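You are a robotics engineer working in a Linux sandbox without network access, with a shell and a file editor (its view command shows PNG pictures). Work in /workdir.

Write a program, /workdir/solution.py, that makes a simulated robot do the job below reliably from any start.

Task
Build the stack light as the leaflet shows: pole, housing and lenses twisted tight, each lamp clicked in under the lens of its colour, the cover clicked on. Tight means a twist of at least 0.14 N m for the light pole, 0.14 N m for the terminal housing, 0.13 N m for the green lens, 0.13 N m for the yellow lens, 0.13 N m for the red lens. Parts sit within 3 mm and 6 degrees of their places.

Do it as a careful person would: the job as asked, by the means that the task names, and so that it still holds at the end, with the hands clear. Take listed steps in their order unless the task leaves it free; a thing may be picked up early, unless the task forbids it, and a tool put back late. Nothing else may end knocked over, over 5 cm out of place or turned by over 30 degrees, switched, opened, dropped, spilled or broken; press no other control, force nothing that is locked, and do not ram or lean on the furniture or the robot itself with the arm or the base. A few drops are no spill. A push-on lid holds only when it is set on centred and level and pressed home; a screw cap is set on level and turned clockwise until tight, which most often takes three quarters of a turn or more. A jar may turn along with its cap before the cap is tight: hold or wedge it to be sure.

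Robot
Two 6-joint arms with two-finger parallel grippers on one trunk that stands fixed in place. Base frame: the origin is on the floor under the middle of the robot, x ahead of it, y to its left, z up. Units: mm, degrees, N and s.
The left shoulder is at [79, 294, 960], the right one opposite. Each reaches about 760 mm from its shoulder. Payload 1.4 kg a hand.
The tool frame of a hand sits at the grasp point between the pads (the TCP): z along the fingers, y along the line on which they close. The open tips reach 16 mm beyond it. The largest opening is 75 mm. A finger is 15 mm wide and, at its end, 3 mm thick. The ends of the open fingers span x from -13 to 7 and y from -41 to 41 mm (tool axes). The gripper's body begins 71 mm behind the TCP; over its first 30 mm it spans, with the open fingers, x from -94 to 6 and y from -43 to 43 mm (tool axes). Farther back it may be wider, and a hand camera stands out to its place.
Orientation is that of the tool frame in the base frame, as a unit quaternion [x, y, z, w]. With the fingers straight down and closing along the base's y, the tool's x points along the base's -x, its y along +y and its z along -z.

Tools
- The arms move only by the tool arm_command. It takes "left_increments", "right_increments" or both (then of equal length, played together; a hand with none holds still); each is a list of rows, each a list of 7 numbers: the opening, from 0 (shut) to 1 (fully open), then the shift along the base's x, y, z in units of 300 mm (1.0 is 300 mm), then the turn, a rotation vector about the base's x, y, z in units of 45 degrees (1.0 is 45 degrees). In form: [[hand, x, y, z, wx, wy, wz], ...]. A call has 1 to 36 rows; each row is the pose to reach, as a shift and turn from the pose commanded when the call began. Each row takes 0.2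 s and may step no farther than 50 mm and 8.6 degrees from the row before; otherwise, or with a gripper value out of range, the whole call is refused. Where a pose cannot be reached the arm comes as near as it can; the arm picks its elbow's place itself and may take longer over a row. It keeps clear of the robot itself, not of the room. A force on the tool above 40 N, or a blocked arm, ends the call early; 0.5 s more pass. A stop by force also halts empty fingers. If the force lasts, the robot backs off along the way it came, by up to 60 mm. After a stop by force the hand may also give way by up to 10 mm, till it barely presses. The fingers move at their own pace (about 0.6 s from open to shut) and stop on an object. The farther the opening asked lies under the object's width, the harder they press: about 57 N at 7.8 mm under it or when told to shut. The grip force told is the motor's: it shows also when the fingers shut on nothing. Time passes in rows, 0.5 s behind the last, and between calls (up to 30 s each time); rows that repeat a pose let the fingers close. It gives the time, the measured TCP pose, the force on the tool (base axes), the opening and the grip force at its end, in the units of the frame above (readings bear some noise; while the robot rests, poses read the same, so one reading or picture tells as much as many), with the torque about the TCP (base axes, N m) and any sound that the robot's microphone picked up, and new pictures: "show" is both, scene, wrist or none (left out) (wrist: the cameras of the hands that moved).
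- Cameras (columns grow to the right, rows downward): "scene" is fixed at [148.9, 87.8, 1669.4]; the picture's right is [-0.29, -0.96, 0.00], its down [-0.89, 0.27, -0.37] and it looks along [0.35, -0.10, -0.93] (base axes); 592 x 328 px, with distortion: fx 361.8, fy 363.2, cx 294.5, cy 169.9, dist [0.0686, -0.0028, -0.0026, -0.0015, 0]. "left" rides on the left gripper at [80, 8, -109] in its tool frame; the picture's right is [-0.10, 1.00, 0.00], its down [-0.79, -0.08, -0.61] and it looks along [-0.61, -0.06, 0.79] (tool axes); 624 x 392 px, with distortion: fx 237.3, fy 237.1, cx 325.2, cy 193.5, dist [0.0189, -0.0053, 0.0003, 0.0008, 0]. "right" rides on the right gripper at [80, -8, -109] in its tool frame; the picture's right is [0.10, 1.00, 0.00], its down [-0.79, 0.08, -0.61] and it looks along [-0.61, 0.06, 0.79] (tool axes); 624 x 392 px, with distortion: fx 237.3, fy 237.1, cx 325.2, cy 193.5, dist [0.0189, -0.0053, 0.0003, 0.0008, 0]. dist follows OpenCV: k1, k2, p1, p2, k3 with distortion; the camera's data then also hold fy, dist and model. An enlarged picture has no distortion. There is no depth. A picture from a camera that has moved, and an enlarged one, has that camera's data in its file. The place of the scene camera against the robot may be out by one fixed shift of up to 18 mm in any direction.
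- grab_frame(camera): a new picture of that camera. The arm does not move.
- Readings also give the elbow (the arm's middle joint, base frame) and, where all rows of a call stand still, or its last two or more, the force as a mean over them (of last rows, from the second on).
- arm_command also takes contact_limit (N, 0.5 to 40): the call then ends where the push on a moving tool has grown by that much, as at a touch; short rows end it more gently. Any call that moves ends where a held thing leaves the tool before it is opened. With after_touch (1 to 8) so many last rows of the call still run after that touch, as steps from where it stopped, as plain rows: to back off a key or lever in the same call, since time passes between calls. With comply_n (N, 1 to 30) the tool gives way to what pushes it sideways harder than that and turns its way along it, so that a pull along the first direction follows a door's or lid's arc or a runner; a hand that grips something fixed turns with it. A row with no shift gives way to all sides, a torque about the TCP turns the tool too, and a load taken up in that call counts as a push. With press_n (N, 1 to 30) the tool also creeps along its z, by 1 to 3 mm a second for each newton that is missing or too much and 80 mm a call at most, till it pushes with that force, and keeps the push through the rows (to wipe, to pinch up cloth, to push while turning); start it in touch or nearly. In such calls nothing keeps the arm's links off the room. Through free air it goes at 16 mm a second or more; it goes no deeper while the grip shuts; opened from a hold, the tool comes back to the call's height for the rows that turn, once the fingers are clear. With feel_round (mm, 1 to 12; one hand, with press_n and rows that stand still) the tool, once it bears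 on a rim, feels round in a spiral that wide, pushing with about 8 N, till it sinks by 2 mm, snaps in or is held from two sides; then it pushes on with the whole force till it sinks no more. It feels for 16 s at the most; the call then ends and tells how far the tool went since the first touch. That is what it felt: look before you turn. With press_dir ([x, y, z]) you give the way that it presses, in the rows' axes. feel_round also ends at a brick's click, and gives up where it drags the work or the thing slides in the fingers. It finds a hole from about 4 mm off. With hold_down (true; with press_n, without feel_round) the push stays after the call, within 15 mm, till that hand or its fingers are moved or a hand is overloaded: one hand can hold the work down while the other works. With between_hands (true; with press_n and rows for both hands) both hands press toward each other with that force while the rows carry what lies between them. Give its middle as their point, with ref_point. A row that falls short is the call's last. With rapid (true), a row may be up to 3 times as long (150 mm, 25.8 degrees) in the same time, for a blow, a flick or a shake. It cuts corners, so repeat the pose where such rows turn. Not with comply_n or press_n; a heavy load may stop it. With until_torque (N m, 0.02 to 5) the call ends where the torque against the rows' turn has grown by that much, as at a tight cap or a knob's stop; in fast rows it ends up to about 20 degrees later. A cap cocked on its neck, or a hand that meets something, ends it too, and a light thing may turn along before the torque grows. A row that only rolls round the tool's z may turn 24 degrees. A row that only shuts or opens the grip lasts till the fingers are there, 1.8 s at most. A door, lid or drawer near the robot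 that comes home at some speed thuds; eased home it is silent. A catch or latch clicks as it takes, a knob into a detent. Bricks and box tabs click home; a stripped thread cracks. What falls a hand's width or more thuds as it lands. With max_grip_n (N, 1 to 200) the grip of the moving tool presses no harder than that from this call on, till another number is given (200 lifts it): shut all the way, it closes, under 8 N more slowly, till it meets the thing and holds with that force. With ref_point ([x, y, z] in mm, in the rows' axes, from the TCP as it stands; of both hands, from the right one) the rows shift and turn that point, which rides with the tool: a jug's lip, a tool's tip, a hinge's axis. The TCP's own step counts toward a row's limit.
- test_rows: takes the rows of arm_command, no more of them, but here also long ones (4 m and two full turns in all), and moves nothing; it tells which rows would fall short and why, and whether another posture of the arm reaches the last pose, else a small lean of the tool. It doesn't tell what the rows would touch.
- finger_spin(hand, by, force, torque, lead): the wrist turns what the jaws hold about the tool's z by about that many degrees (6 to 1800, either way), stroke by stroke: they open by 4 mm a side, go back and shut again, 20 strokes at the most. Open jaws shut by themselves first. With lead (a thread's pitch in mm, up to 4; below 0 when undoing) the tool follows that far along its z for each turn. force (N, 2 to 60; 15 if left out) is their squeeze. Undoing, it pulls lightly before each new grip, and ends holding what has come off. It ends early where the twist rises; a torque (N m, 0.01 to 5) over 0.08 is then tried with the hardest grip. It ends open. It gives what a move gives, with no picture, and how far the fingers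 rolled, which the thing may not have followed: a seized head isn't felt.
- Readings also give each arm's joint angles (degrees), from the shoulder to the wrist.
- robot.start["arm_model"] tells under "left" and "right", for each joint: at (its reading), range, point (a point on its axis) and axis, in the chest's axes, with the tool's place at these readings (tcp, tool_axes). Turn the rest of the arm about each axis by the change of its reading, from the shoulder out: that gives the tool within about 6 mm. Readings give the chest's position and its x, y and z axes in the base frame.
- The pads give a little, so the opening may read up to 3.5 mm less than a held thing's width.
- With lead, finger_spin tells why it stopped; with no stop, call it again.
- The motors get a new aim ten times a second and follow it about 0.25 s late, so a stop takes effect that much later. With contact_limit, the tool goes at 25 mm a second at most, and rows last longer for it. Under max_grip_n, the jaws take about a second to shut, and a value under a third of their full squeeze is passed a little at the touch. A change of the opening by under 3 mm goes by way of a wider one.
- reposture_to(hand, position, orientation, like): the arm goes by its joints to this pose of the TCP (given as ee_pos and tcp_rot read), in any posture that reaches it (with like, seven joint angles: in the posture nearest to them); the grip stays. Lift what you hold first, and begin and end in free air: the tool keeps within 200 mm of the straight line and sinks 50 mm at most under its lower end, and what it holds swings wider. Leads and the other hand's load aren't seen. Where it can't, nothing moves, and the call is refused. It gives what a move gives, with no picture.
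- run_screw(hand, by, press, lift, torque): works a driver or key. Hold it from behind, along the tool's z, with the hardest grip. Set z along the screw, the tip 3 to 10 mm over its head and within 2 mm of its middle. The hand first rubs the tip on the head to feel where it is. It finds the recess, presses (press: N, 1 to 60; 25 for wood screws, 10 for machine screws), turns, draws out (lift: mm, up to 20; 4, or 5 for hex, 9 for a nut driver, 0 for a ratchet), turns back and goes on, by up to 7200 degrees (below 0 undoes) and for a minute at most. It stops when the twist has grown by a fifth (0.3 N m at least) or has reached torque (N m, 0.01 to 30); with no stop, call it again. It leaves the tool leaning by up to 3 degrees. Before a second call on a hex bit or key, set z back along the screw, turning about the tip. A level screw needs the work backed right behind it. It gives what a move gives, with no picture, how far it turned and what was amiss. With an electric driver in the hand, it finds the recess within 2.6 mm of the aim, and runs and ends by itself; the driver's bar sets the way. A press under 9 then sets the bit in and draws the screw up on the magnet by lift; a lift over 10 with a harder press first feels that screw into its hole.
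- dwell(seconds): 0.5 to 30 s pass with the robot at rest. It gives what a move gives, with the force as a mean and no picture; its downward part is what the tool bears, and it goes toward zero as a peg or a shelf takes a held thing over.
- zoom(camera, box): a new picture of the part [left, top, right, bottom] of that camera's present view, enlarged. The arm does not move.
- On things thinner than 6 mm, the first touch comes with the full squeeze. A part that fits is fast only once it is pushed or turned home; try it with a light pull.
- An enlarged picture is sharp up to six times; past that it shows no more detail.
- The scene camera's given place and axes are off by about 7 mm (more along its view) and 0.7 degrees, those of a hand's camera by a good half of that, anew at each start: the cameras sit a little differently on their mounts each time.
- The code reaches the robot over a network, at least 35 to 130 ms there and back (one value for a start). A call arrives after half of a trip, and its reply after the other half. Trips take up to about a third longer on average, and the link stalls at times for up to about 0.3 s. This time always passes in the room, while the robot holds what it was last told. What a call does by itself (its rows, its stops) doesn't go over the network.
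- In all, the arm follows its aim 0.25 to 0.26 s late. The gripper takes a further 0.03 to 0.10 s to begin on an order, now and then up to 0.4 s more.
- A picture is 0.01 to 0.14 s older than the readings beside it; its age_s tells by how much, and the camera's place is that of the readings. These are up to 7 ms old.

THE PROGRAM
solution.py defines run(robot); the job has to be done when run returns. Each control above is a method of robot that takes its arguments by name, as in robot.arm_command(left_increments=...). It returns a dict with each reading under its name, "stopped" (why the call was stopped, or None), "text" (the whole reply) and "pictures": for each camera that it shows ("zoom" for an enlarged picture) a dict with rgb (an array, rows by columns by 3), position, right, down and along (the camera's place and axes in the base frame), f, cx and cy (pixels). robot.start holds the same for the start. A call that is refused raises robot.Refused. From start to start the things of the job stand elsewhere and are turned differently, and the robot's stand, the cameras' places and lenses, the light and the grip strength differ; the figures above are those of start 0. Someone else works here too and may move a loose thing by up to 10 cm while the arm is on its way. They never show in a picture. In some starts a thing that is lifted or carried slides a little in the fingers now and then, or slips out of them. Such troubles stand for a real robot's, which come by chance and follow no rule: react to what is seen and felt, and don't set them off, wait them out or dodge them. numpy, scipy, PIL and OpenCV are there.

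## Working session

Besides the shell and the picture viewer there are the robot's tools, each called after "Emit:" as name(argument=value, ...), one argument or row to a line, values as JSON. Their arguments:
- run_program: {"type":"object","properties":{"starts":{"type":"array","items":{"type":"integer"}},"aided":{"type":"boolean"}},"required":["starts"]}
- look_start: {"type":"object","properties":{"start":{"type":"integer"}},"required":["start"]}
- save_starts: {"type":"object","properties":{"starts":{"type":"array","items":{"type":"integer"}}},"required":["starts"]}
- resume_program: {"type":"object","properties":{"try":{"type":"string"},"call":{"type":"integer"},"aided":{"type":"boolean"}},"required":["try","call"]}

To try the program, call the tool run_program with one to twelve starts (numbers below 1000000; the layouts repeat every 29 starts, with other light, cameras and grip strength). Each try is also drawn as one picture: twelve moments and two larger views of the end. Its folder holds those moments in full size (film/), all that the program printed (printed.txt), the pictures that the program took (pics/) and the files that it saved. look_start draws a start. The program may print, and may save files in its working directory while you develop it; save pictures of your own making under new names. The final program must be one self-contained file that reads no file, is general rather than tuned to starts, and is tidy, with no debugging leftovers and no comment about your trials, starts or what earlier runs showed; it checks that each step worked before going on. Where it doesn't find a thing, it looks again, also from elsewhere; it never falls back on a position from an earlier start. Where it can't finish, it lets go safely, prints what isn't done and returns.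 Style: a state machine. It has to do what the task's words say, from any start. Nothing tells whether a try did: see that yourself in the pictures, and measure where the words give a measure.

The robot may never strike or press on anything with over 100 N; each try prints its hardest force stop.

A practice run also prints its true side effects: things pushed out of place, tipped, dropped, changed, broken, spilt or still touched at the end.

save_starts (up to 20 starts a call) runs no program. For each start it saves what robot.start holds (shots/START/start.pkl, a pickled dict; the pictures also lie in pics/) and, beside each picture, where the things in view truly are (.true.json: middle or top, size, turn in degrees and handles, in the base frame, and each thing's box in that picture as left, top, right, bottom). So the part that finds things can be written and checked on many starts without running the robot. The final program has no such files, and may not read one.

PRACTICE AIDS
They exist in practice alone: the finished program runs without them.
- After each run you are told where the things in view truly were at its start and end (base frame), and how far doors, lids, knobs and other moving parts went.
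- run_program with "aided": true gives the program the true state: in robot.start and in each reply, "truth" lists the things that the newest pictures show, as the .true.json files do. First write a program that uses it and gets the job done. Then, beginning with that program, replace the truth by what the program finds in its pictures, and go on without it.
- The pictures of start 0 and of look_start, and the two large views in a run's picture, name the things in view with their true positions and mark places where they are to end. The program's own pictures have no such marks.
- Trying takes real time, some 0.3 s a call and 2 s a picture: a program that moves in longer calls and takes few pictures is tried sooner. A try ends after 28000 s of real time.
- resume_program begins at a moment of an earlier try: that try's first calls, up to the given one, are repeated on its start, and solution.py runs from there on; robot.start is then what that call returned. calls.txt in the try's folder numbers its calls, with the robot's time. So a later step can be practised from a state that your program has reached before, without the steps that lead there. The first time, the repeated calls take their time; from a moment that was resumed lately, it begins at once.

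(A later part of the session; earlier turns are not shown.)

```bash
cd /workdir; ls; ls src dev exp runs; wc -l src/* dev/*.py exp/*.py; cat b.sh; cat src/a_geom.py
```

```text
__pycache__
b.sh
dev
exp
pics
runs
shots
solution.py
src
start0
dev:
cal1.pkl
cal1.py
cal2.py
cal3.pkl
cal3.py
cal4.py
dbg.py
fing.py
fing2.py
kin0.py
prof.py
proj0.py
reach.py
sheet.py
sheet0.png
sheet1.png
sheet2.png
t1.py
t2.py
u.py
v.png

exp:
base.py
e1.py
e2.py
e3.py
e4.py
h.py
vis0.py

runs:
002_start1
004_start1
005_start0
006_start0
006_start29
006_start58
007_start0
007_start29
008_start0

src:
a_geom.py
b_vision.py
c_arm.py
d_rig.py
  148 src/a_geom.py
  248 src/b_vision.py
  171 src/c_arm.py
  212 src/d_rig.py
   28 dev/cal1.py
   23 dev/cal2.py
   24 dev/cal3.py
   17 dev/cal4.py
   41 dev/dbg.py
   24 dev/fing.py
   44 dev/fing2.py
   25 dev/kin0.py
   88 dev/prof.py
   14 dev/proj0.py
   19 dev/reach.py
   20 dev/sheet.py
   22 dev/t1.py
   13 dev/t2.py
    9 dev/u.py
   85 exp/base.py
   19 exp/e1.py
   25 exp/e2.py
   20 exp/e3.py
   20 exp/e4.py
   31 exp/h.py
   96 exp/vis0.py
 1486 total
#!/bin/bash
# usage: b.sh exp/file.py ... -> development build
cd /workdir; cat src/[a-d]_*.py dev/dbg.py "$@" > solution.py; python3 -m py_compile solution.py
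"""Builds the stack light with two arms.

Units are mm, degrees, N and N m. A pose is a 4 x 4 matrix in the base frame.
"""
import itertools

import cv2
import numpy as np
from scipy.spatial import ConvexHull
from scipy.spatial.transform import Rotation

# ---------------------------------------------------------------- geometry

UP = np.array([0.0, 0.0, 1.0])
SIDE = {"left": 1, "right": -1}


def rot(vector):
    """The rotation matrix of a rotation vector."""
    return cv2.Rodrigues(np.radians(np.array(vector, float)))[0]


def rotvec(matrix):
    return np.degrees(Rotation.from_matrix(matrix[:3, :3]).as_rotvec())


def pose(matrix, place):
    out = np.eye(4)
    out[:3, :3], out[:3, 3] = matrix, place
    return out


def inverse(frame):
    return pose(frame[:3, :3].T, -frame[:3, :3].T @ frame[:3, 3])


def apply(frame, points):
    return np.asarray(points) @ frame[:3, :3].T + frame[:3, 3]


def shifted(frame, shift):
    return pose(frame[:3, :3], frame[:3, 3] + shift)


def turned(frame, vector, about):
    """The pose turned by a rotation vector about a point."""
    turn = rot(vector)
    return pose(turn, about - turn @ about) @ frame


def unit(vector):
    return vector / (np.linalg.norm(vector, axis=-1, keepdims=True) + 1e-12)


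def turn_between(a, b):
    """The shortest rotation vector that takes direction a to direction b."""
    normal = np.cross(a, b)
    return unit(normal) * np.degrees(np.arctan2(np.linalg.norm(normal), a @ b))


def heading(vector):
    return np.degrees(np.arctan2(vector[1], vector[0]))


def level(angle):
    """The level unit vector with this heading."""
    return np.array([np.cos(np.radians(angle)), np.sin(np.radians(angle)), 0.0])


def wrap(angle):
    return (angle + 180) % 360 - 180


def attitude(yaw, tilt):
    """Tool axes with level jaws, the fingers leaning from straight down toward the heading yaw."""
    return rot([0, 0, yaw]) @ rot([0, 180 - tilt, 0])


def box(xs, ys, zs):
    return np.array(list(itertools.product(xs, ys, zs)), float)


# -------------------------------------------------------------- kinematics

REST_ANGLES = np.array([0.0, 0, 90, 0, 90, 0])


class Chain:
    """The six joints of one arm, taken from the robot's own arm model."""

    def __init__(self, start, hand):
        model = start["arm_model"][hand]
        chest = pose(np.array(start["chest axes"]).T, start["chest position"])
        joints = [i for i, (low, high) in enumerate(model["range"]) if high > low]
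        self.low, self.high = np.array(model["range"])[joints].T
        points, axes, moved = [], [], chest
        for i, rest in zip(joints, REST_ANGLES):
            point, axis = np.array(model["point"][i]), unit(np.array(model["axis"][i]))
            points.append(apply(moved, point))
            axes.append(moved[:3, :3] @ axis)
            moved = moved @ turned(np.eye(4), axis * (rest - model["at"][i]), point)
        self.points, self.axes = np.array(points), np.round(axes)
        tool = moved @ pose(np.array(model["tool_axes"]).T, model["tcp"])
        self.tool = pose(np.round(tool[:3, :3]), tool[:3, 3])

    def frames(self, q):
        """How each link has moved from its place at the rest angles."""
        out, moved = [], np.eye(4)
        for point, axis, angle in zip(self.points, self.axes, q - REST_ANGLES):
            turn = rot(axis * angle)
            moved = moved @ pose(turn, point - turn @ point)
            out.append(moved)
        return out

    def forward(self, q):
        return self.frames(q)[-1] @ self.tool

    def torques(self, q, force, at, moment=(0, 0, 0)):
        """The joint torques that exert a force at a point, and a moment."""
        return np.array([(np.cross(at - apply(frame, point), force) / 1000 + moment) @ frame[:3, :3] @ axis
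                         for frame, point, axis in zip(self.frames(q), self.points, self.axes)])

    def solve(self, tool):
        """The elbow-up joint angles for a tool pose, whatever their limits; None if out of reach."""
        base, shoulder, elbow, pitch, yaw, roll = self.points
        link = tool @ inverse(self.tool)
        wrist = apply(link, [yaw[0], yaw[1], roll[2]]) - base
        swing = heading(wrist)
        turn = rot([0, 0, -swing]) @ link[:3, :3]
        dip = np.arctan2(-turn[2, 0], turn[0, 0])
        sideways = np.degrees(np.arcsin(np.clip(turn[1, 0], -1, 1)))
        spin = np.degrees(np.arctan2(-turn[1, 2], turn[1, 1]))
        out = np.hypot(*wrist[:2]) - (shoulder - base)[0] - (yaw - pitch)[0] * np.cos(dip)
        high = wrist[2] - (shoulder - base)[2] + (yaw - pitch)[0] * np.sin(dip)
        upper, fore, span = np.linalg.norm(elbow - shoulder), np.linalg.norm(pitch - elbow), np.hypot(out, high)
        if not abs(upper - fore) < span < upper + fore:
            return None
        bend = np.arccos((span ** 2 - upper ** 2 - fore ** 2) / (2 * upper * fore))
        lean = np.degrees(np.arctan2(out, high) - np.arctan2(fore * np.sin(bend), upper + fore * np.cos(bend)))
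        fold = np.degrees(bend + np.arcsin((pitch - elbow)[2] / fore))
        return np.array([swing * self.axes[0, 2], lean, fold, np.degrees(dip) + 90 - lean - fold,
                         90 + sideways * self.axes[4, 2], spin * self.axes[5, 0]])

    def room(self, q):
        """How many degrees the posture has left to the nearest joint limit or to a straight elbow."""
        if q is None:
            return -np.inf
        return min((q - self.low).min(), (self.high - q).min(), q[2] - 20)
```

```bash
cd /workdir; cat src/b_vision.py
```

```text
# ------------------------------------------------------------------ shapes

TABLE_Z = 740.0
TABLE, BLACK, HOLE, STEEL, BEIGE, GREEN, YELLOW, RED, UNKNOWN = range(9)
COLOURS = np.array([[160, 148, 122], [48, 48, 50], [12, 12, 12], [160, 160, 162], [150, 140, 120],
                    [30, 105, 60], [205, 150, 20], [150, 32, 30], [0, 0, 0]], float)
TINTS = {"green": GREEN, "yellow": YELLOW, "red": RED}


def stud(z, face):
    return [(5.8, z, face), (5.8, z + 7, STEEL), (5, z + 7, STEEL), (5, z + 9, STEEL), (0, z + 9, STEEL)]


def neck(z):
    return [(25, z, BLACK), (21.4, z, BLACK), (21.4, z + 4.4, BLACK), (20.2, z + 6, BLACK),
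            (5.6, z + 6, BLACK), (0, z + 6, HOLE)]


def lamp_profile(tint):
    return [(5.1, 0, BEIGE), (5.1, 8.2, BEIGE), (8, 8.2, BEIGE), (8, 11.8, BEIGE), (8, 27, tint),
            (6.3, 30.8, tint), (4.1, 32.7, tint), (2.2, 33.6, tint), (0, 34, tint)]


# Every part is a solid of revolution: rows of radius, height and the material up to that corner.
PROFILES = {
    "foot": [(45, 0, BLACK), (45, 9, BLACK), (42, 12, BLACK), (17, 12, BLACK), (17, 19, BLACK),
             (16, 20, BLACK)] + stud(20, BLACK),
    "pole": [(12.5, 0, STEEL), (12.5, 50, STEEL)] + stud(50, STEEL),
    "housing": [(25, 0, BLACK)] + neck(34),
    "cover": [(25, 0, BLACK), (25, 14, BLACK), (24.2, 15, BLACK), (0, 15, BLACK)],
    **{name + " lamp": lamp_profile(tint) for name, tint in TINTS.items()},
    **{name + " lens": [(25, 0, tint), (25, 40, tint)] + neck(46) for name, tint in TINTS.items()},
}

# A finger in tool axes, with y counted outward from its pad: its outline, and two hulls that fill it.
FINGER_OUTLINE = np.array([(-35, 0.7, -18.8), (-6.7, -0.2, 15), (5.3, 0, 16.4), (7.4, 2, 14.1),
                           (8.6, 6.2, -14.7), (9.2, 20.1, -49.4)])
FINGER_WAIST = [(8.6, 6.2, -14.7), (8.6, 0.3, -14.7), (-31.6, 0.6, -14.7), (-31.6, 6.2, -14.7)]
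FINGER_HULLS = [np.array(FINGER_WAIST + [(-6.7, -0.2, 15), (-6.7, 2, 15), (5.3, 0, 16.4), (7.4, 2, 14.1)]),
                np.array(FINGER_WAIST + [(9.3, 22, -53), (10, 24, -72), (10, 1, -72), (-80, 1, -72),
                                         (-80, 24, -72)])]
PALM = box((-94, 11), (-45, 45), (-135, -64))


def nominal_mount(hand):
    """Where a hand's camera is meant to sit in the tool frame."""
    side = SIDE[hand]
    return pose(rot([0, 0, 90 + 5.6 * side]) @ rot([-37.75, 0, 0]), [80.2, 7.85 * side, -109])


def hand_hulls(opening):
    """Convex point sets that make up a gripper, in tool axes."""
    return [PALM] + [(hull + [0, opening / 2, 0]) * [1, side, 1] for hull in FINGER_HULLS for side in (-1, 1)]


# ------------------------------------------------------------------ vision


def tones(rgb):
    """Log brightness and two log colour ratios, which shading hardly changes."""
    log = np.log(np.asarray(rgb, np.float32) + 20)
    return np.stack([log.mean(-1), 1.5 * (log[..., 0] - log[..., 1]),
                     1.5 * (log[..., :2].mean(-1) - log[..., 2])], -1)


TONES = tones(COLOURS)


def sample(image, pixels, method=cv2.INTER_LINEAR):
    pixels = pixels.astype(np.float32)
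    return cv2.remap(image, pixels[..., 0], pixels[..., 1], method, borderMode=cv2.BORDER_REPLICATE)


class View:
    """A picture without distortion, with its pinhole model."""

    def __init__(self, rgb, focal, centre):
        self.rgb, self.focal, self.centre = rgb, focal, centre
        self.size = np.array(rgb.shape[1::-1])
        self.tones = tones(cv2.GaussianBlur(rgb.astype(np.float32), (0, 0), 0.8))
        self.light = cv2.GaussianBlur((rgb.astype(np.float32) / 255) ** 2.2, (0, 0), 0.6)

    @classmethod
    def of(cls, picture):
        rgb, focal, cx, cy = picture["rgb"], picture["f"], picture["cx"], picture["cy"]
        if picture.get("dist") is not None:
            real, ideal = (np.array([[focal, 0, cx], [0, fy, cy], [0, 0, 1]]) for fy in (picture["fy"], focal))
            grid = cv2.initUndistortRectifyMap(real, np.array(picture["dist"]), None, ideal, rgb.shape[1::-1],
                                               cv2.CV_32FC2)[0]
            rgb = sample(rgb, grid, cv2.INTER_CUBIC)
        return cls(rgb, focal, np.array([cx, cy]) - 0.5)

    def halved(self):
        small = cv2.resize(self.rgb, None, fx=0.5, fy=0.5, interpolation=cv2.INTER_AREA)
        return View(small, self.focal / 2, (self.centre - 0.5) / 2)

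    def pixels(self, points):
        return points[..., :2] / points[..., 2:] * self.focal + self.centre

    def rays(self, pixels):
        return np.concatenate([(pixels - self.centre) / self.focal, np.ones(pixels.shape[:-1] + (1,))], -1)

    def contains(self, pixels, margin=5):
        return (pixels > margin).all(-1) & (pixels < self.size - 1 - margin).all(-1)


def hit_solid(profile, base, axis, rays):
    """The depth at which rays from the origin meet a solid of revolution, and the material there."""
    depth, material = np.full(len(rays), np.inf), np.zeros(len(rays), int)
    radius, height = profile[:, :2].max(0)
    middle, length = base + axis * height / 2, (rays * rays).sum(1)
    near = middle @ middle - (rays @ middle) ** 2 / length < radius ** 2 + height ** 2 / 4 + 1
    if near.any():
        z0, dz = -base @ axis, (rays[near] @ axis)[:, None]
        a, b, c = length[near, None] - dz ** 2, -(rays[near] @ base)[:, None] - z0 * dz, base @ base - z0 ** 2
        (r1, h1), (r2, h2) = profile[:-1, :2].T, profile[1:, :2].T
        with np.errstate(all="ignore"):
            slope = (r2 - r1) / (h2 - h1)
            r0 = r1 + slope * (z0 - h1)
            qa, qb, qc = a - (slope * dz) ** 2, b - r0 * slope * dz, c - r0 ** 2
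            t = np.where(h1 == h2, (h1 - z0) / dz, (-qb - np.sqrt(qb * qb - qa * qc)) / qa)
            z, r = z0 + t * dz, np.sqrt(a * t * t + 2 * b * t + c)
            met = np.where(h1 == h2, (r - r1) * (r - r2) <= 0, (z >= h1) & (z <= h2)) & (t > 0)
        t = np.where(met, t, np.inf)
        depth[near], material[near] = t.min(1), profile[1:, 2][t.argmin(1)]
    return depth, material


def hit_hull(planes, rays):
    """The depth at which rays from the origin meet a convex body."""
    slope = rays @ planes[:, :3].T
    with np.errstate(all="ignore"):
        t = -planes[:, 3] / slope
    enter, leave = np.where(slope < 0, t, 0).max(1), np.where(slope > 0, t, np.inf).min(1)
    return np.where(enter < leave, enter, np.inf)


def contours(profile, base, axis, step):
    """Points and tangents of a solid's silhouette and colour borders, as seen from the origin."""
    height = -base @ axis
    toward = -base - height * axis
    distance, e1 = np.linalg.norm(toward), unit(toward)
    e2 = np.cross(axis, e1)
    run = np.diff(profile[:, :2], axis=0)
    offset = -run[:, 1] * profile[:-1, 0] - run[:, 0] * (height - profile[:-1, 1])
    points, tangents = [], []
    for i, (radius, z, material) in enumerate(profile[1:-1], 1):
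        angle = np.linspace(-np.pi, np.pi, int(2 * np.pi * radius / step) + 4, endpoint=False)
        below, above = (run[k, 1] * distance * np.cos(angle) + offset[k] > 0 for k in (i - 1, i))
        angle = angle[(below != above) | (below & (material != profile[i + 1, 2]))][:, None]
        points.append(base + axis * z + radius * (np.cos(angle) * e1 + np.sin(angle) * e2))
        tangents.append(np.cos(angle) * e2 - np.sin(angle) * e1)
        count = int(np.hypot(*run[i]) / step + 0.7)
        if count and abs(offset[i]) < run[i, 1] * distance:
            cosine = -offset[i] / (run[i, 1] * distance)
            along = profile[i, :2] + run[i] * (np.arange(count)[:, None] + 0.5) / count
            for side in (-1, 1):
                out = cosine * e1 + side * np.sqrt(1 - cosine ** 2) * e2
                points.append(base + along[:, 1:] * axis + along[:, :1] * out)
                tangents.append(np.tile(run[i, 0] * out + run[i, 1] * axis, (count, 1)))
    return np.vstack(points), np.vstack(tangents)


class Edges:
    """Points on model edges with their pixels and normals, and the change of tone expected across each."""

    def __init__(self, view, points, tangents):
        keep = (points[:, 2] > 20) & view.contains(view.pixels(points))
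        self.view, self.points, self.pixels = view, points[keep], view.pixels(points[keep])
        self.normals = unit(1e3 * (view.pixels(self.points + 1e-3 * tangents[keep]) - self.pixels)[:, ::-1] * [1, -1])
        self.change = np.tile(TONES[TABLE] - TONES[BLACK], (len(self.points), 1))

    def __len__(self):
        return len(self.points)

    def keep(self, chosen):
        self.points, self.pixels = self.points[chosen], self.pixels[chosen]
        self.normals, self.change = self.normals[chosen], self.change[chosen]

    def slopes(self):
        """How far each edge moves along its normal when its point moves."""
        sink = -(self.normals * self.points[:, :2]).sum(1) / self.points[:, 2]
        return np.c_[self.normals, sink] * self.view.focal / self.points[:, 2:]

    @staticmethod
    def merit(steps, change):
        """How well steps of tone agree with the expected change; between pale things, hue counts most."""
        stress = np.where(abs(change[:, :1]) < 0.25, [0.25, 1, 1], 1)
        steps, change = steps * stress, change * stress
        size = np.linalg.norm(change, axis=1)
        along = (steps * change).sum(2) / size
        return np.tanh(1.8 * along / size) * np.clip(along / (np.linalg.norm(steps, axis=2) + 0.02), 0, 1)

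    def support(self, shifts):
        """For each shift of the whole outline, how well it lies on fitting edges."""
        some = slice(0, None, 1 + len(self) // 150)
        pixels, across = self.pixels[some] + shifts[:, None], 1.5 * self.normals[some]
        steps = sample(self.view.tones, pixels + across) - sample(self.view.tones, pixels - across)
        return self.merit(steps, self.change[some]).mean(1)

    def locate(self, reach):
        """How far along its normal each edge really lies, and how much to trust that (0 if not found)."""
        places = np.arange(-reach - 3, reach + 3.01, 0.5)
        line = self.pixels[:, None] + self.normals[:, None] * places[:, None]
        rows, tone = np.arange(len(self)), sample(self.view.tones, line).swapaxes(0, 1)
        merit = self.merit(tone[9:-3] - tone[3:-9], self.change).T
        best = (merit * np.exp(-0.5 * (places[6:-6] / (reach + 1)) ** 2)).argmax(1)
        light = sample(self.view.light, line, cv2.INTER_CUBIC)[rows[:, None], best[:, None] + np.arange(13)]
        before, after = light[:, 2], light[:, 10]
        rise = ((light[:, 2:] - light[:, :-2]) * (after - before)[:, None]).sum(2)
        peak = rise[:, 1:-1].argmax(1) + 1
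        a, b, c = rise[rows, peak - 1], rise[rows, peak], rise[rows, peak + 1]
        glare = 0.2 * (after - before).sum(1) / ((after + before).sum(1) + 1e-3)
        offset = places[best + peak + 1] + 0.25 * (a - c) / np.minimum(a - 2 * b + c, -1e-12) + glare
        found = (merit[rows, best] > 0.2) & (b >= a) & (b >= c)
        contrast = merit[rows, best] * np.linalg.norm(self.change, axis=1)
        return np.where(found, offset, 0), found * np.clip(contrast / 0.6, 0.2, 1)


class Scene:
    """Solids of revolution (profile, base, axis) and convex bodies (points, material) before a camera."""

    def __init__(self, solids, bodies):
        self.solids = solids
        self.bodies = [(ConvexHull(points).equations, material) for points, material in bodies]

    def cast(self, rays):
        """The depth and material of what each ray meets first."""
        depth, material = np.full(len(rays), np.inf), np.full(len(rays), TABLE)
        hits = [hit_solid(*solid, rays) for solid in self.solids]
        for hit, kind in hits + [(hit_hull(planes, rays), kind) for planes, kind in self.bodies]:
            material = np.where(hit < depth, kind, material)
            depth = np.minimum(hit, depth)
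        return depth, material

    def edges(self, view, solid):
        """The edges of a solid that should show clearly in the view."""
        profile, base, axis = solid
        edges = Edges(view, *contours(profile, base, axis, 2.5 * max(base[2], 80) / view.focal))
        if len(edges):
            across = edges.pixels + edges.normals * np.array([-2, -0.15, 0.15, 2])[:, None, None]
            depth, kind = (part.reshape(4, -1) for part in self.cast(view.rays(across).reshape(-1, 3)))
            edges.change = TONES[kind[2]] - TONES[kind[1]]
            edges.keep((abs(depth[1:3].min(0) - edges.points[:, 2]) < 5) & (kind[0] == kind[1]) & (kind[2] == kind[3])
                       & (kind != UNKNOWN).all(0) & (np.linalg.norm(edges.change, axis=1) > 0.15))
        return edges
```

```bash
cd /workdir; cat src/c_arm.py src/d_rig.py
```

```text
# -------------------------------------------------------------------- arms

FULL_OPENING = 75.0
STIFFNESS = np.array([1.4, 1.4, 1.4, 0.35, 0.35, 0.35])  # N m for each degree that a joint lags
STICTION = np.array([0.45, 1.6, 1.0, 1.05, 0.85, 0.8])  # degrees of lag before a joint follows
PLAY = np.array([0.15, 0, 0, 0.15, 0.15, 0.1])  # degrees of backlash each way
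SHAKE = STICTION * [1, 1, -1, 1, 1, 1]
LINK_MASSES = [(1, 1.47, (80, 1092)), (2, 0.98, (203, 1254)), (3, 0.47, (399, 1323)), (4, 0.4, (434, 1284)),
               (5, 0.7, (465, 1284))]


class Belief:
    """A Gaussian estimate of named blocks of numbers."""

    def __init__(self):
        self.mean, self.cov, self.slots = np.zeros(0), np.zeros((0, 0)), {}

    def __getitem__(self, name):
        return self.mean[self.slots[name]]

    def reset(self, name, value, spread):
        """Start a block afresh; spread is one deviation for each number, or a matrix of them in columns."""
        if name not in self.slots:
            self.slots[name] = slice(len(self.mean), len(self.mean) + len(value))
            self.mean, self.cov = np.pad(self.mean, (0, len(value))), np.pad(self.cov, (0, len(value)))
        self.fade(name, 0.0)
        self.mean[self.slots[name]] = value
        self.loosen(name, spread)

    def fade(self, name, share):
        slot = self.slots[name]
        self.mean[slot] *= share
        self.cov[:, slot] *= share
        self.cov.T[:, slot] *= share

    def loosen(self, name, spread):
        spread = np.diag(spread) if np.ndim(spread) == 1 else np.asarray(spread)
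        self.cov[self.slots[name], self.slots[name]] += spread @ spread.T

    def slopes(self, function):
        """The derivative of a function that reads this belief."""
        now, columns = function(), []
        for i in range(len(self.mean)):
            self.mean[i] += 1e-4
            columns.append((function() - now) / 1e-4)
            self.mean[i] -= 1e-4
        return np.array(columns).T


class Arm:
    """One arm: its readings, the estimate of where it truly is, and motion that allows for its soft joints."""

    def __init__(self, rig, hand, chain):
        self.rig, self.hand, self.chain, self.belief = rig, hand, chain, rig.belief
        self.belief.reset((hand, "offset"), np.zeros(6), [1.0, 1.5, 1.5, 2, 2, 2])
        self.belief.reset((hand, "gain"), np.zeros(6), np.full(6, 0.5))
        self.belief.reset((hand, "flex"), [0, 0, 0, 0.8, 0.3, 0], [0, 0.05, 0.1, 0.4, 0.4, 0.4])
        self.belief.reset((hand, "slack"), np.zeros(6), np.full(6, 0.15))
        self.belief.reset((hand, "mount"), np.zeros(6), [2.5, 2.5, 5, 0.3, 0.3, 0.3])
        self.q = self.load = self.force = self.torque = self.opening = None
        self.play, self.droop = np.zeros(6), np.array([0, 0.3, 0.25, 0, 0, 0])
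        self.read(rig.reading)
        self.aim = self.q.copy()
        self.grip = self.opening

    def read(self, reply):
        """Take in the readings of a reply."""
        def value(name):
            return np.array(reply[f"{self.hand}_{name}"], float)
        q = np.delete(value("joint angles"), 2)
        at = self.chain.forward(q)[:3, 3]
        slope = np.radians([self.chain.torques(q, force, at) for force in 1000 * np.eye(3)])
        q += slope.T @ np.linalg.solve(slope @ slope.T + 4 * np.eye(3), value("ee_pos") - at)
        if self.q is not None:
            self.play = np.clip(self.play - 0.6 * (q - self.q), -PLAY, PLAY)
            share = np.exp(-abs(q - self.q) / 4 - abs(q - self.q).max() / 40)
            self.belief.fade((self.hand, "slack"), share)
            self.belief.loosen((self.hand, "slack"), 0.15 * np.sqrt(1 - share ** 2))
        self.q, self.load = q, self.weight(q)
        self.force, self.torque, self.opening = value("contact_force"), value("wrist_torque"), float(value("opening"))

    def weight(self, q):
        """The torques of the arm's own weight on its joints."""
        frames, total = self.chain.frames(q), np.zeros(6)
        for link, mass, (x, z) in LINK_MASSES:
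            middle = apply(frames[link], [x, self.chain.points[0, 1], z])
            total[:link + 1] += self.chain.torques(q, -9.81 * mass * UP, middle)[:link + 1]
        return total

    def error(self, q, load):
        """How far the joints truly stand from the readings q."""
        offset, gain, flex, slack = (self.belief[self.hand, name] for name in ("offset", "gain", "flex", "slack"))
        return (offset + slack + self.play + gain * np.radians(q - [25, 35, 70, 60, 90, 0])
                + flex * (load - [0, 10, 5, 0, 0, 0]))

    def tool(self):
        """Where the tool truly is."""
        return self.chain.forward(self.q + self.error(self.q, self.load))

    def mount(self):
        change = self.belief[self.hand, "mount"]
        return nominal_mount(self.hand) @ pose(rot(change[3:]), change[:3])

    def camera(self):
        return self.tool() @ self.mount()

    def angles(self, tool):
        """The joint readings at which the tool truly has this pose; None if out of reach."""
        q = self.chain.solve(tool)
        if q is None:
            return None
        guess = q - self.error(self.q, self.load)
        return q - self.error(guess, self.weight(guess))

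    def bearing(self, place):
        return heading(np.asarray(place)[:2] - self.chain.points[0, :2])

    def send(self, aims, **options):
        """Give the motors these joint aims, one a row; returns why the robot stopped early, if it did."""
        rows = []
        for aim in aims:
            aim = np.clip(aim, np.maximum(self.chain.low + 0.5, [-360, -360, 16, -360, -360, -360]), self.chain.high - 0.5)
            last = rows[-1] if rows else self.aim
            step = inverse(self.chain.forward(last)) @ self.chain.forward(aim)
            count = 1 + int(max(np.linalg.norm(step[:3, 3]) / 46, np.linalg.norm(rotvec(step)) / 8))
            rows += list(np.linspace(last, aim, count + 1)[1:])
        for first in range(0, len(rows), 36):
            start, increments = self.chain.forward(self.aim), []
            for self.aim in rows[first:first + 36]:
                goal = self.chain.forward(self.aim)
                increments.append(np.r_[self.grip / FULL_OPENING, (goal - start)[:3, 3] / 300,
                                        rotvec(goal @ inverse(start)) / 45].tolist())
            stopped = self.rig.call("arm_command", **{self.hand + "_increments": increments}, **options)["stopped"]
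            if stopped:
                return stopped
        return None

    def follow(self, path, push=0.0):
        """Run through joint postures, one a row, leading each joint by what its friction would make it lag."""
        aims, last = [], self.q
        lead = np.clip(self.aim + self.droop - self.q - push, -STICTION, STICTION)
        for q in path:
            lead = np.clip(lead + 4 * (q - last), -0.9 * STICTION, 0.9 * STICTION)
            aims.append(q + lead - self.droop + push)
            last = q
        return self.send(aims + aims[-1:])

    def line(self, goal, speed):
        """Postures along the straight way to a pose, at speed mm a row with gentle ends."""
        start = self.tool()
        shift, turn = (goal - start)[:3, 3], rotvec(goal @ inverse(start))
        count = 2 + int(max(np.linalg.norm(shift) / speed, np.linalg.norm(turn) / 5))
        shares = (1 - np.cos(np.linspace(0, np.pi, count + 1)[1:])) / 2
        return [self.angles(pose(rot(turn * s) @ start[:3, :3], start[:3, 3] + shift * s)) for s in shares]

    def move(self, goal, speed=25):
        return self.follow(self.line(goal, speed))

    def settle(self, goal):
        """Come to rest exactly at a nearby pose: a fading shake of the aims lets the joints slip free."""
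        q = self.angles(goal)
        sizes = np.linspace(1.45, 0.6, 8)
        self.send([q - self.droop + SHAKE * size * (-1) ** k for k, size in enumerate(sizes) for _ in range(2)]
                  + [q - self.droop])
        self.droop += 0.7 * np.clip(self.q - q, -0.5, 0.5)

    def set_grip(self, opening, force=200):
        self.grip = opening
        return self.send([self.aim] * 3, max_grip_n=force)


# ------------------------------------------------------- parts and sensing


class Part:
    """A part of the kit. Its holder is None on the table, the arm that grips it, or the part it sits on."""

    def __init__(self, name):
        self.name, self.kind = name, name.split()[-1]
        self.profile = np.array([(0, 0, 0)] + PROFILES[name], float)
        self.radius, self.height = self.profile[:, :2].max(0)
        self.found, self.holder = False, None


def trace(*args): pass


class Rig:
    """The robot together with all that is known of it and of the parts."""

    def __init__(self, robot):
        self.robot, self.reading, self.belief = robot, robot.start, Belief()
        self.arms = {hand: Arm(self, hand, Chain(robot.start, hand)) for hand in SIDE}
        self.parts = {name: Part(name) for name in PROFILES}

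    def call(self, control, **arguments):
        reply = getattr(self.robot, control)(**arguments)
        if "left_ee_pos" in reply:
            self.reading = reply
            for arm in self.arms.values():
                arm.read(reply)
        return reply

    def other(self, arm):
        return self.arms["right" if arm.hand == "left" else "left"]

    def frame(self, holder):
        """The frame in which a holder keeps its part."""
        if holder is None:
            return np.eye(4)
        if isinstance(holder, Arm):
            return holder.tool()
        base, axis = self.place(holder)
        return pose(rot(turn_between(UP, axis)), base)

    def place(self, part):
        """The middle of a part's underside, and its axis."""
        frame, state = self.frame(part.holder), self.belief[part]
        return apply(frame, state[:3]), frame[:3, :3] @ unit(state[3:])

    def put(self, part, holder, base, axis, spread, lean):
        """Believe the part to be here, within spread mm along the holder's axes and lean degrees."""
        back = inverse(self.frame(holder))
        part.found, part.holder = True, holder
        self.belief.reset(part, np.r_[apply(back, base), back[:3, :3] @ axis], np.r_[spread, np.radians([lean] * 3)])

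    def picture(self, arm, points=None):
        """A new view from a hand's camera, enlarged around some points if they are given."""
        if points is not None:
            whole = self.robot.start["pictures"][arm.hand]
            size = np.array(whole["rgb"].shape[1::-1])
            local = apply(inverse(arm.camera()), points)
            pixels = local[:, :2] / np.maximum(local[:, 2:], 1) * whole["f"] + [whole["cx"], whole["cy"]]
            half = size * max(((np.ptp(pixels, axis=0) + 16) / size).max(), 1 / 6) / 2
            if half[0] < 0.4 * size[0]:
                middle = np.clip((pixels.min(0) + pixels.max(0)) / 2, half, size - half)
                corners = [int(round(v)) for v in np.r_[middle - half, middle + half]]
                return View.of(self.call("zoom", camera=arm.hand, box=corners)["pictures"]["zoom"])
        return View.of(self.call("grab_frame", camera=arm.hand)["pictures"][arm.hand])

    def bodies(self, arm):
        """Both grippers as seen from this arm's camera."""
        back = inverse(arm.camera())
        return [(apply(back @ each.tool(), hull), BLACK) for each in self.arms.values() for hull in hand_hulls(each.opening)]

    def seen_from(self, arm, parts):
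        back = inverse(arm.camera())
        places = [self.place(part) for part in parts]
        return np.array([np.r_[apply(back, base), back[:3, :3] @ axis] for base, axis in places]).reshape(-1, 6)

    def observe(self, arm, view):
        """Fit the known parts to a view and learn from it; returns how well each part in sight matched (0 to 1)."""
        parts = [part for part in self.parts.values() if part.found]
        scene = Scene([], self.bodies(arm))
        for hand in self.arms:
            self.belief.loosen((hand, "slack"), np.full(6, 0.02))

        def outline(picture):
            scene.solids = [(part.profile, at[:3], at[3:]) for part, at in zip(parts, self.seen_from(arm, parts))]
            found = {}
            for k, solid in enumerate(scene.solids):
                edges = scene.edges(picture, solid)
                if len(edges) >= 10:
                    slopes, lever, axis = edges.slopes(), edges.points - solid[1], solid[2]
                    found[k] = edges, np.c_[slopes, np.cross(np.cross(lever, slopes), axis)]
            return found

        scores = Fit(self.belief, lambda: self.seen_from(arm, parts).ravel(), outline).run(view)
        trace('observe', arm, view, outline, parts, scores)
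        return {parts[k]: score for k, score in scores.items()}

    def observe_fingers(self, arm, view):
        """Learn where the camera sits on the hand from the outline of the open fingers."""
        def mount():
            return self.belief[arm.hand, "mount"].copy()

        def outline(picture):
            points, tangents = [], []
            for side in (-1, 1):
                corners = apply(inverse(arm.mount()), (FINGER_OUTLINE + [0, arm.opening / 2, 0]) * [1, side, 1])
                for a, b in zip(corners, corners[1:]):
                    count = 2 + int(np.linalg.norm(picture.pixels(b) - picture.pixels(a)) / 2.5)
                    points += list(np.linspace(a, b, 2 * count + 1)[1::2])
                    tangents += [side * (b - a)] * count
            edges = Edges(picture, np.array(points), np.array(tangents))
            return {0: (edges, -np.c_[edges.slopes(), np.radians(np.cross(edges.points, edges.slopes()))])}

        return Fit(self.belief, mount, outline).run(view).get(0, 0)


class Fit:
    """One Kalman update of the belief from the edges in a view.

    state() gives six numbers for each thing in the view; outline(view) gives, by index, a thing's
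    edges and how they move with its six numbers.
    """
    MATCH = 0.45

    def __init__(self, belief, state, outline):
        self.belief, self.outline, self.prior = belief, outline, belief.mean.copy()
        self.slopes = belief.slopes(state)
        self.link = belief.cov @ self.slopes.T
        self.spread = self.slopes @ self.link
        self.evidence = {}
        self.moved = self.gain = self.doubt = None
        self.solve()

    def solve(self):
        size = len(self.spread)
        weight, pull = np.zeros((size, size)), np.zeros(size)
        for k, (block, vector) in self.evidence.items():
            weight[6 * k:6 * k + 6, 6 * k:6 * k + 6], pull[6 * k:6 * k + 6] = block, vector
        shrink = np.linalg.inv(np.eye(size) + weight @ self.spread)
        self.belief.mean = self.prior + self.link @ shrink @ pull
        self.moved, self.gain = (self.spread @ shrink @ pull).reshape(-1, 6), shrink @ weight
        self.doubt = self.spread - self.spread @ self.gain @ self.spread

    def weigh(self, k, edges, slopes, offsets, weights, bias):
        """Note the evidence of one outline, which as a whole may be swollen or shifted by about bias pixels."""
        swell = np.sign(edges.change[:, 0])
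        design = np.c_[slopes, swell, edges.normals]
        normal = (design.T * weights) @ design + np.diag([0] * 6 + [bias ** -2] * 3)
        pull = (design.T * weights) @ offsets
        drop = normal[:6, 6:] @ np.linalg.inv(normal[6:, 6:])
        self.evidence[k] = normal[:6, :6] - drop @ normal[6:, :6], pull[:6] - drop @ pull[6:]

    def blur(self, k, slopes):
        """How many pixels a thing's edges may still be off."""
        doubt = self.doubt[6 * k:6 * k + 6, 6 * k:6 * k + 6]
        return np.sqrt(max(((slopes @ doubt) * slopes).sum(1).max(), 0))

    def catch(self, view):
        """Slide each uncertain outline over the view, clearest first; returns those that match nowhere."""
        missing, outlines = set(), self.outline(view)
        for k in sorted(outlines, key=lambda k: -np.linalg.norm(outlines[k][0].change, axis=1).sum()):
            if k not in outlines or self.blur(k, outlines[k][1]) < 1.5:
                continue
            edges, slopes = outlines[k]
            blur = self.blur(k, slopes)
            span = np.arange(-int(min(3 * blur, 45)), int(min(3 * blur, 45)) + 1, 1.0)
            shifts = np.stack(np.meshgrid(span, span), -1).reshape(-1, 2)
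            support = edges.support(shifts) - 0.015 * (shifts ** 2).sum(1) / blur ** 2
            if support.max() < 0.25:
                missing.add(k)
                continue
            offsets = edges.normals @ shifts[support.argmax()] + slopes @ self.moved[k]
            self.weigh(k, edges, slopes, offsets, np.full(len(edges), 1 / len(edges)), 1.0)
            self.solve()
            outlines = self.outline(view)
        return missing

    def refine(self, view, reach, skip):
        """Pull the outlines onto the edges within reach pixels; returns the share of each that then fits."""
        found = {}
        for k, (edges, slopes) in self.outline(view).items():
            offsets, trust = edges.locate(reach)
            found[k] = edges, slopes, offsets + slopes @ self.moved[k], trust
        for scale in (reach / 2, reach / 3, reach / 4):
            self.evidence = {}
            for k, (edges, slopes, offsets, trust) in found.items():
                if k not in skip:
                    weights = trust ** 2 / (1 + ((offsets - slopes @ self.moved[k]) / scale) ** 2)
                    self.weigh(k, edges, slopes, offsets, weights * min(1, 100 / len(edges)) / (reach / 4) ** 2, 0.2)
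            self.solve()
        scores = {}
        for k, (edges, slopes, offsets, trust) in found.items():
            fits = (trust > 0) & (abs(offsets - slopes @ self.moved[k]) < 1)
            scores[k] = np.average(fits, weights=np.minimum(np.linalg.norm(edges.change, axis=1), 0.7))
        return scores

    def run(self, view):
        views = [view]
        while views[0].focal > 420:
            views.insert(0, views[0].halved())
        skip = self.catch(views[0])
        for picture, reach in [(views[0], 5), (views[0], 4)] + [(each, 3) for each in views] + [(view, 2)]:
            scores = self.refine(picture, reach, skip)
        scores = self.refine(view, 2, {k for k, score in scores.items() if score < self.MATCH})
        self.belief.cov -= self.link @ self.gain @ self.link.T
        self.belief.cov = (self.belief.cov + self.belief.cov.T) / 2
        return scores
```

```bash
cd /workdir; cat dev/dbg.py exp/h.py exp/e4.py dev/u.py
```

```text
# development-only harness
import pickle, time, traceback
np.set_printoptions(precision=2,suppress=True,linewidth=220)
TN={'light foot':'foot','light pole':'pole','terminal housing':'housing','top cover':'cover'}
for _c in TINTS: TN[_c+' lens']=_c+' lens';TN[_c+' lamp insert']=_c+' lamp'
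def short(n): return {'foot':'F','pole':'P','housing':'H','cover':'C'}.get(n) or (n[0].upper() if 'lens' in n else n[0])
class Spy:
    def __init__(s,robot):
        s._r=robot;s.start=robot.start;s.Refused=robot.Refused;s.log=[('start',{},robot.start,None)];s.truth={};s.note(robot.start);s.t=0
    def note(s,r):
        for t in r.get('truth',[]):
            if t['name'] in TN: s.truth[TN[t['name']]]=t
    def __getattr__(s,name):
        def f(**k):
            r=getattr(s._r,name)(**k);s.log.append((name,k,r,None));s.note(r);s.t=r.get('time',s.t)
            ex=[l for l in r['text'].split('\n') if not l.startswith(('left_','right_','chest','time','taken')) and 'of its own' not in l]
            if ex or r['stopped']: say('REPLY',r['stopped'],ex)
            return r
        return f
SPY=None;LOGF=None
def say(*a):
    print(len(SPY.log)-1,f'{SPY.t:.0f}s',*a,file=LOGF,flush=True)
def overlay(view,outl):
    im=view.rgb.copy()
    for k,(e,_) in outl.items():
        d,w=e.locate(2)
        for p,g in zip(e.pixels,(w>0)&(abs(d)<1)): cv2.circle(im,tuple(int(a) for a in p*16),9,(0,255,255) if g else (255,0,255),-1,cv2.LINE_AA,4)
    return im[::-1,::-1]
def trace(kind,*a):
    if kind=='observe':
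        arm,view,outline,parts,scores=a
        say('obs',arm.hand,f'x{view.focal/237.3:.1f}',' '.join(f'{short(parts[k].name)}{s:.2f}' for k,s in scores.items()))
        cv2.imwrite(f'o{len(SPY.log)-1:04d}.jpg',overlay(view,outline(view))[:,:,::-1],[1,92])
    else: say(kind,*a)
def run(robot):
    global SPY,LOGF
    SPY=Spy(robot);LOGF=open('log.txt','w');t0=time.time()
    try: main(SPY)
    except Exception: say(traceback.format_exc());print(traceback.format_exc()[-600:])
    finally:
        say('real',time.time()-t0,'cpu',time.process_time());pickle.dump(SPY.log,open('log.pkl','wb'))
def st(a,tag=''):
    T=a.tool();say(tag,a.hand,T[:3,3],'z',np.degrees(T[:2,2]),'yaw',round(heading(-T[:3,0]),1),'lag',a.aim-a.q,'F',a.force,'M',a.torque,'op',a.opening,a.rig.reading[a.hand+'_grip_force'])
def tr(*ns): say('truth',[(n,SPY.truth[n]['centre'],SPY.truth[n]['yaw'],SPY.truth[n]['tilt'],{k:v for k,v in SPY.truth[n].items() if k not in('name','centre','size','yaw','tilt','box')}) for n in ns])
def ball(p,r,z0=None,z1=None): return np.array(p)+box((-r,r),(-r,r),(-r if z0 is None else z0,r if z1 is None else z1))
def look(a,pts=None): return a.rig.observe(a,a.rig.picture(a,pts))
def at(a,p,yaw=0,tilt=0): return pose(attitude(a.bearing(p)+yaw,tilt),p)
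def setup(robot):
    rig=Rig(robot);L,R=rig.arms['left'],rig.arms['right']
    for n,t in SPY.truth.items(): rig.put(rig.parts[n],None,t['centre'][:2]+[740],UP,[.4,.4,.05],.05)
    for a in(L,R):
        v=View.of(robot.start['pictures'][a.hand]);say('fing',rig.observe_fingers(a,v));rig.observe(a,v)
    for a,p,y,t in[(L,[400,200,880],50,0),(L,[380,230,860],-60,10),(R,[420,-100,880],50,0),(R,[450,-60,860],-30,10),(R,[400,-120,860],0,35)]:
        a.move(at(a,p,y,t));look(a)
    for a in(L,R): say('fing',rig.observe_fingers(a,rig.picture(a,apply(a.tool(),box((0,),(-50,50),(-30,16))))))
    return rig,L,R
def watch(R,p,dist=200,tilt=45):
    b=R.bearing(p);R.move(pose(attitude(b,tilt),p-level(b)*dist+[0,0,70]));look(R)
def pick(a,part,z,yaw=0,tilt=0,force=200):
    rig=a.rig;p=rig.place(part)[0]+[0,0,z];a.grip=min(75,2*part.radius+30)
    a.move(at(a,p+[0,0,70],yaw,tilt));look(a);look(a,ball(p,part.radius,-z,part.height-z))
    p=rig.place(part)[0]+[0,0,z];G=at(a,p,yaw,tilt);G=shifted(G,G[:3,0]*3);a.move(G,8);st(a,'down');say('want',G[:3,3]);a.settle(G);st(a,'settled')
    a.set_grip(0,force);st(a,'grip');b,ax=rig.place(part);rig.put(part,a,b,ax,[1.5,1.5,1.5],2);say('inhand',rig.belief[part])
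    a.move(shifted(a.tool(),[0,0,70]),10);rig.belief.loosen(part,[1,1,1,.03,.03,.03]);look(a,ball(rig.place(part)[0],part.radius+5,0,part.height));say('inhand',rig.belief[part]);tr(part.name)
def goal(a,part,seat,gap):
    b,ax=a.rig.place(part);return shifted(turned(a.tool(),turn_between(ax,UP),b),seat+UP*gap-b)
def rel(rig,part,under,tag=''):
    b,ax=rig.place(part);say(tag,'rel',b-rig.place(under)[0],np.degrees(ax[:2]))
def both(a,part,under,h):
    rig=a.rig;s=rig.place(under)[0]+UP*h;rig.belief.loosen(part,[.2,.2,.2,.005,.005,.005]);rel(rig,part,under,'pred')
    look(a,ball(s,30,-20,part.height+15));rel(rig,part,under,'own');look(rig.other(a),ball(s,30,-20,part.height+15));rel(rig,part,under,'other')
def pushq(a,F,at_,M=0): return a.chain.torques(a.q,np.array([0,0,-F]),at_,np.array([0,0,M]))/STIFFNESS
def main(robot):
    rig,L,R=setup(robot);P=rig.parts;foot,pole=P['foot'],P['pole']
    watch(R,rig.place(foot)[0]+[0,0,50])
    pick(L,pole,38)
    seat=lambda:rig.place(foot)[0]+UP*20
    L.move(at(L,seat()+[0,0,80],-60));look(L)
    L.move(goal(L,pole,seat(),16),8);both(L,pole,foot,20)
    for g in(13,11,11):
        L.settle(goal(L,pole,seat(),g));both(L,pole,foot,20)
    L.settle(goal(L,pole,seat(),5));st(L,'set');both(L,pole,foot,20);tr('pole','foot')
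    for F in(3,6):
        L.send([L.q+pushq(L,F,seat())-L.droop]*3);st(L,'push');both(L,pole,foot,20)
    for k in range(5):
        for i in range(4):
            b=rig.place(pole)[0];G=goal(L,pole,seat(),b[2]-seat()[2])
            L.follow([L.angles(turned(G,[0,0,-d],seat())) for d in np.linspace(5,35,7)],pushq(L,6,seat()));st(L,'turn');rig.belief.loosen(foot,[.5,.5,0,0,0,0]);rig.belief.loosen(pole,[.5,.5,.5,.01,.01,.01])
            look(R,ball(seat(),30,-20,70));rel(rig,pole,foot);tr('pole','foot')
        G=L.tool();L.send([L.q-L.droop]*2);L.set_grip(45);st(L,'open')
        L.follow([L.angles(turned(G,[0,0,d],seat())) for d in np.linspace(7,140,20)]);L.settle(turned(G,[0,0,140],seat()));L.set_grip(0);st(L,'regrip')
    L.send([L.q-L.droop]*2);L.set_grip(45);L.move(shifted(L.tool(),[0,0,70]),10)
import pickle, numpy as np, cv2, glob, json, sys
def load(run): return pickle.load(open(glob.glob(f'/workdir/runs/{run}/log.pkl')[0],'rb'))
def sheet(ims,n=3,name='/workdir/dev/v.png',scale=1,rgb=True):
    H=max(i.shape[0] for i in ims);W=max(i.shape[1] for i in ims)
    ims=[np.pad(i,((0,H-i.shape[0]),(0,W-i.shape[1]),(0,0))) for i in ims]
    while len(ims)%n: ims.append(ims[0]*0)
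    im=np.vstack([np.hstack(ims[i:i+n]) for i in range(0,len(ims),n)])
    if scale!=1: im=cv2.resize(im,None,fx=scale,fy=scale,interpolation=cv2.INTER_AREA if scale<1 else cv2.INTER_CUBIC)
    cv2.imwrite(name,im[:,:,::-1] if rgb else im)
```

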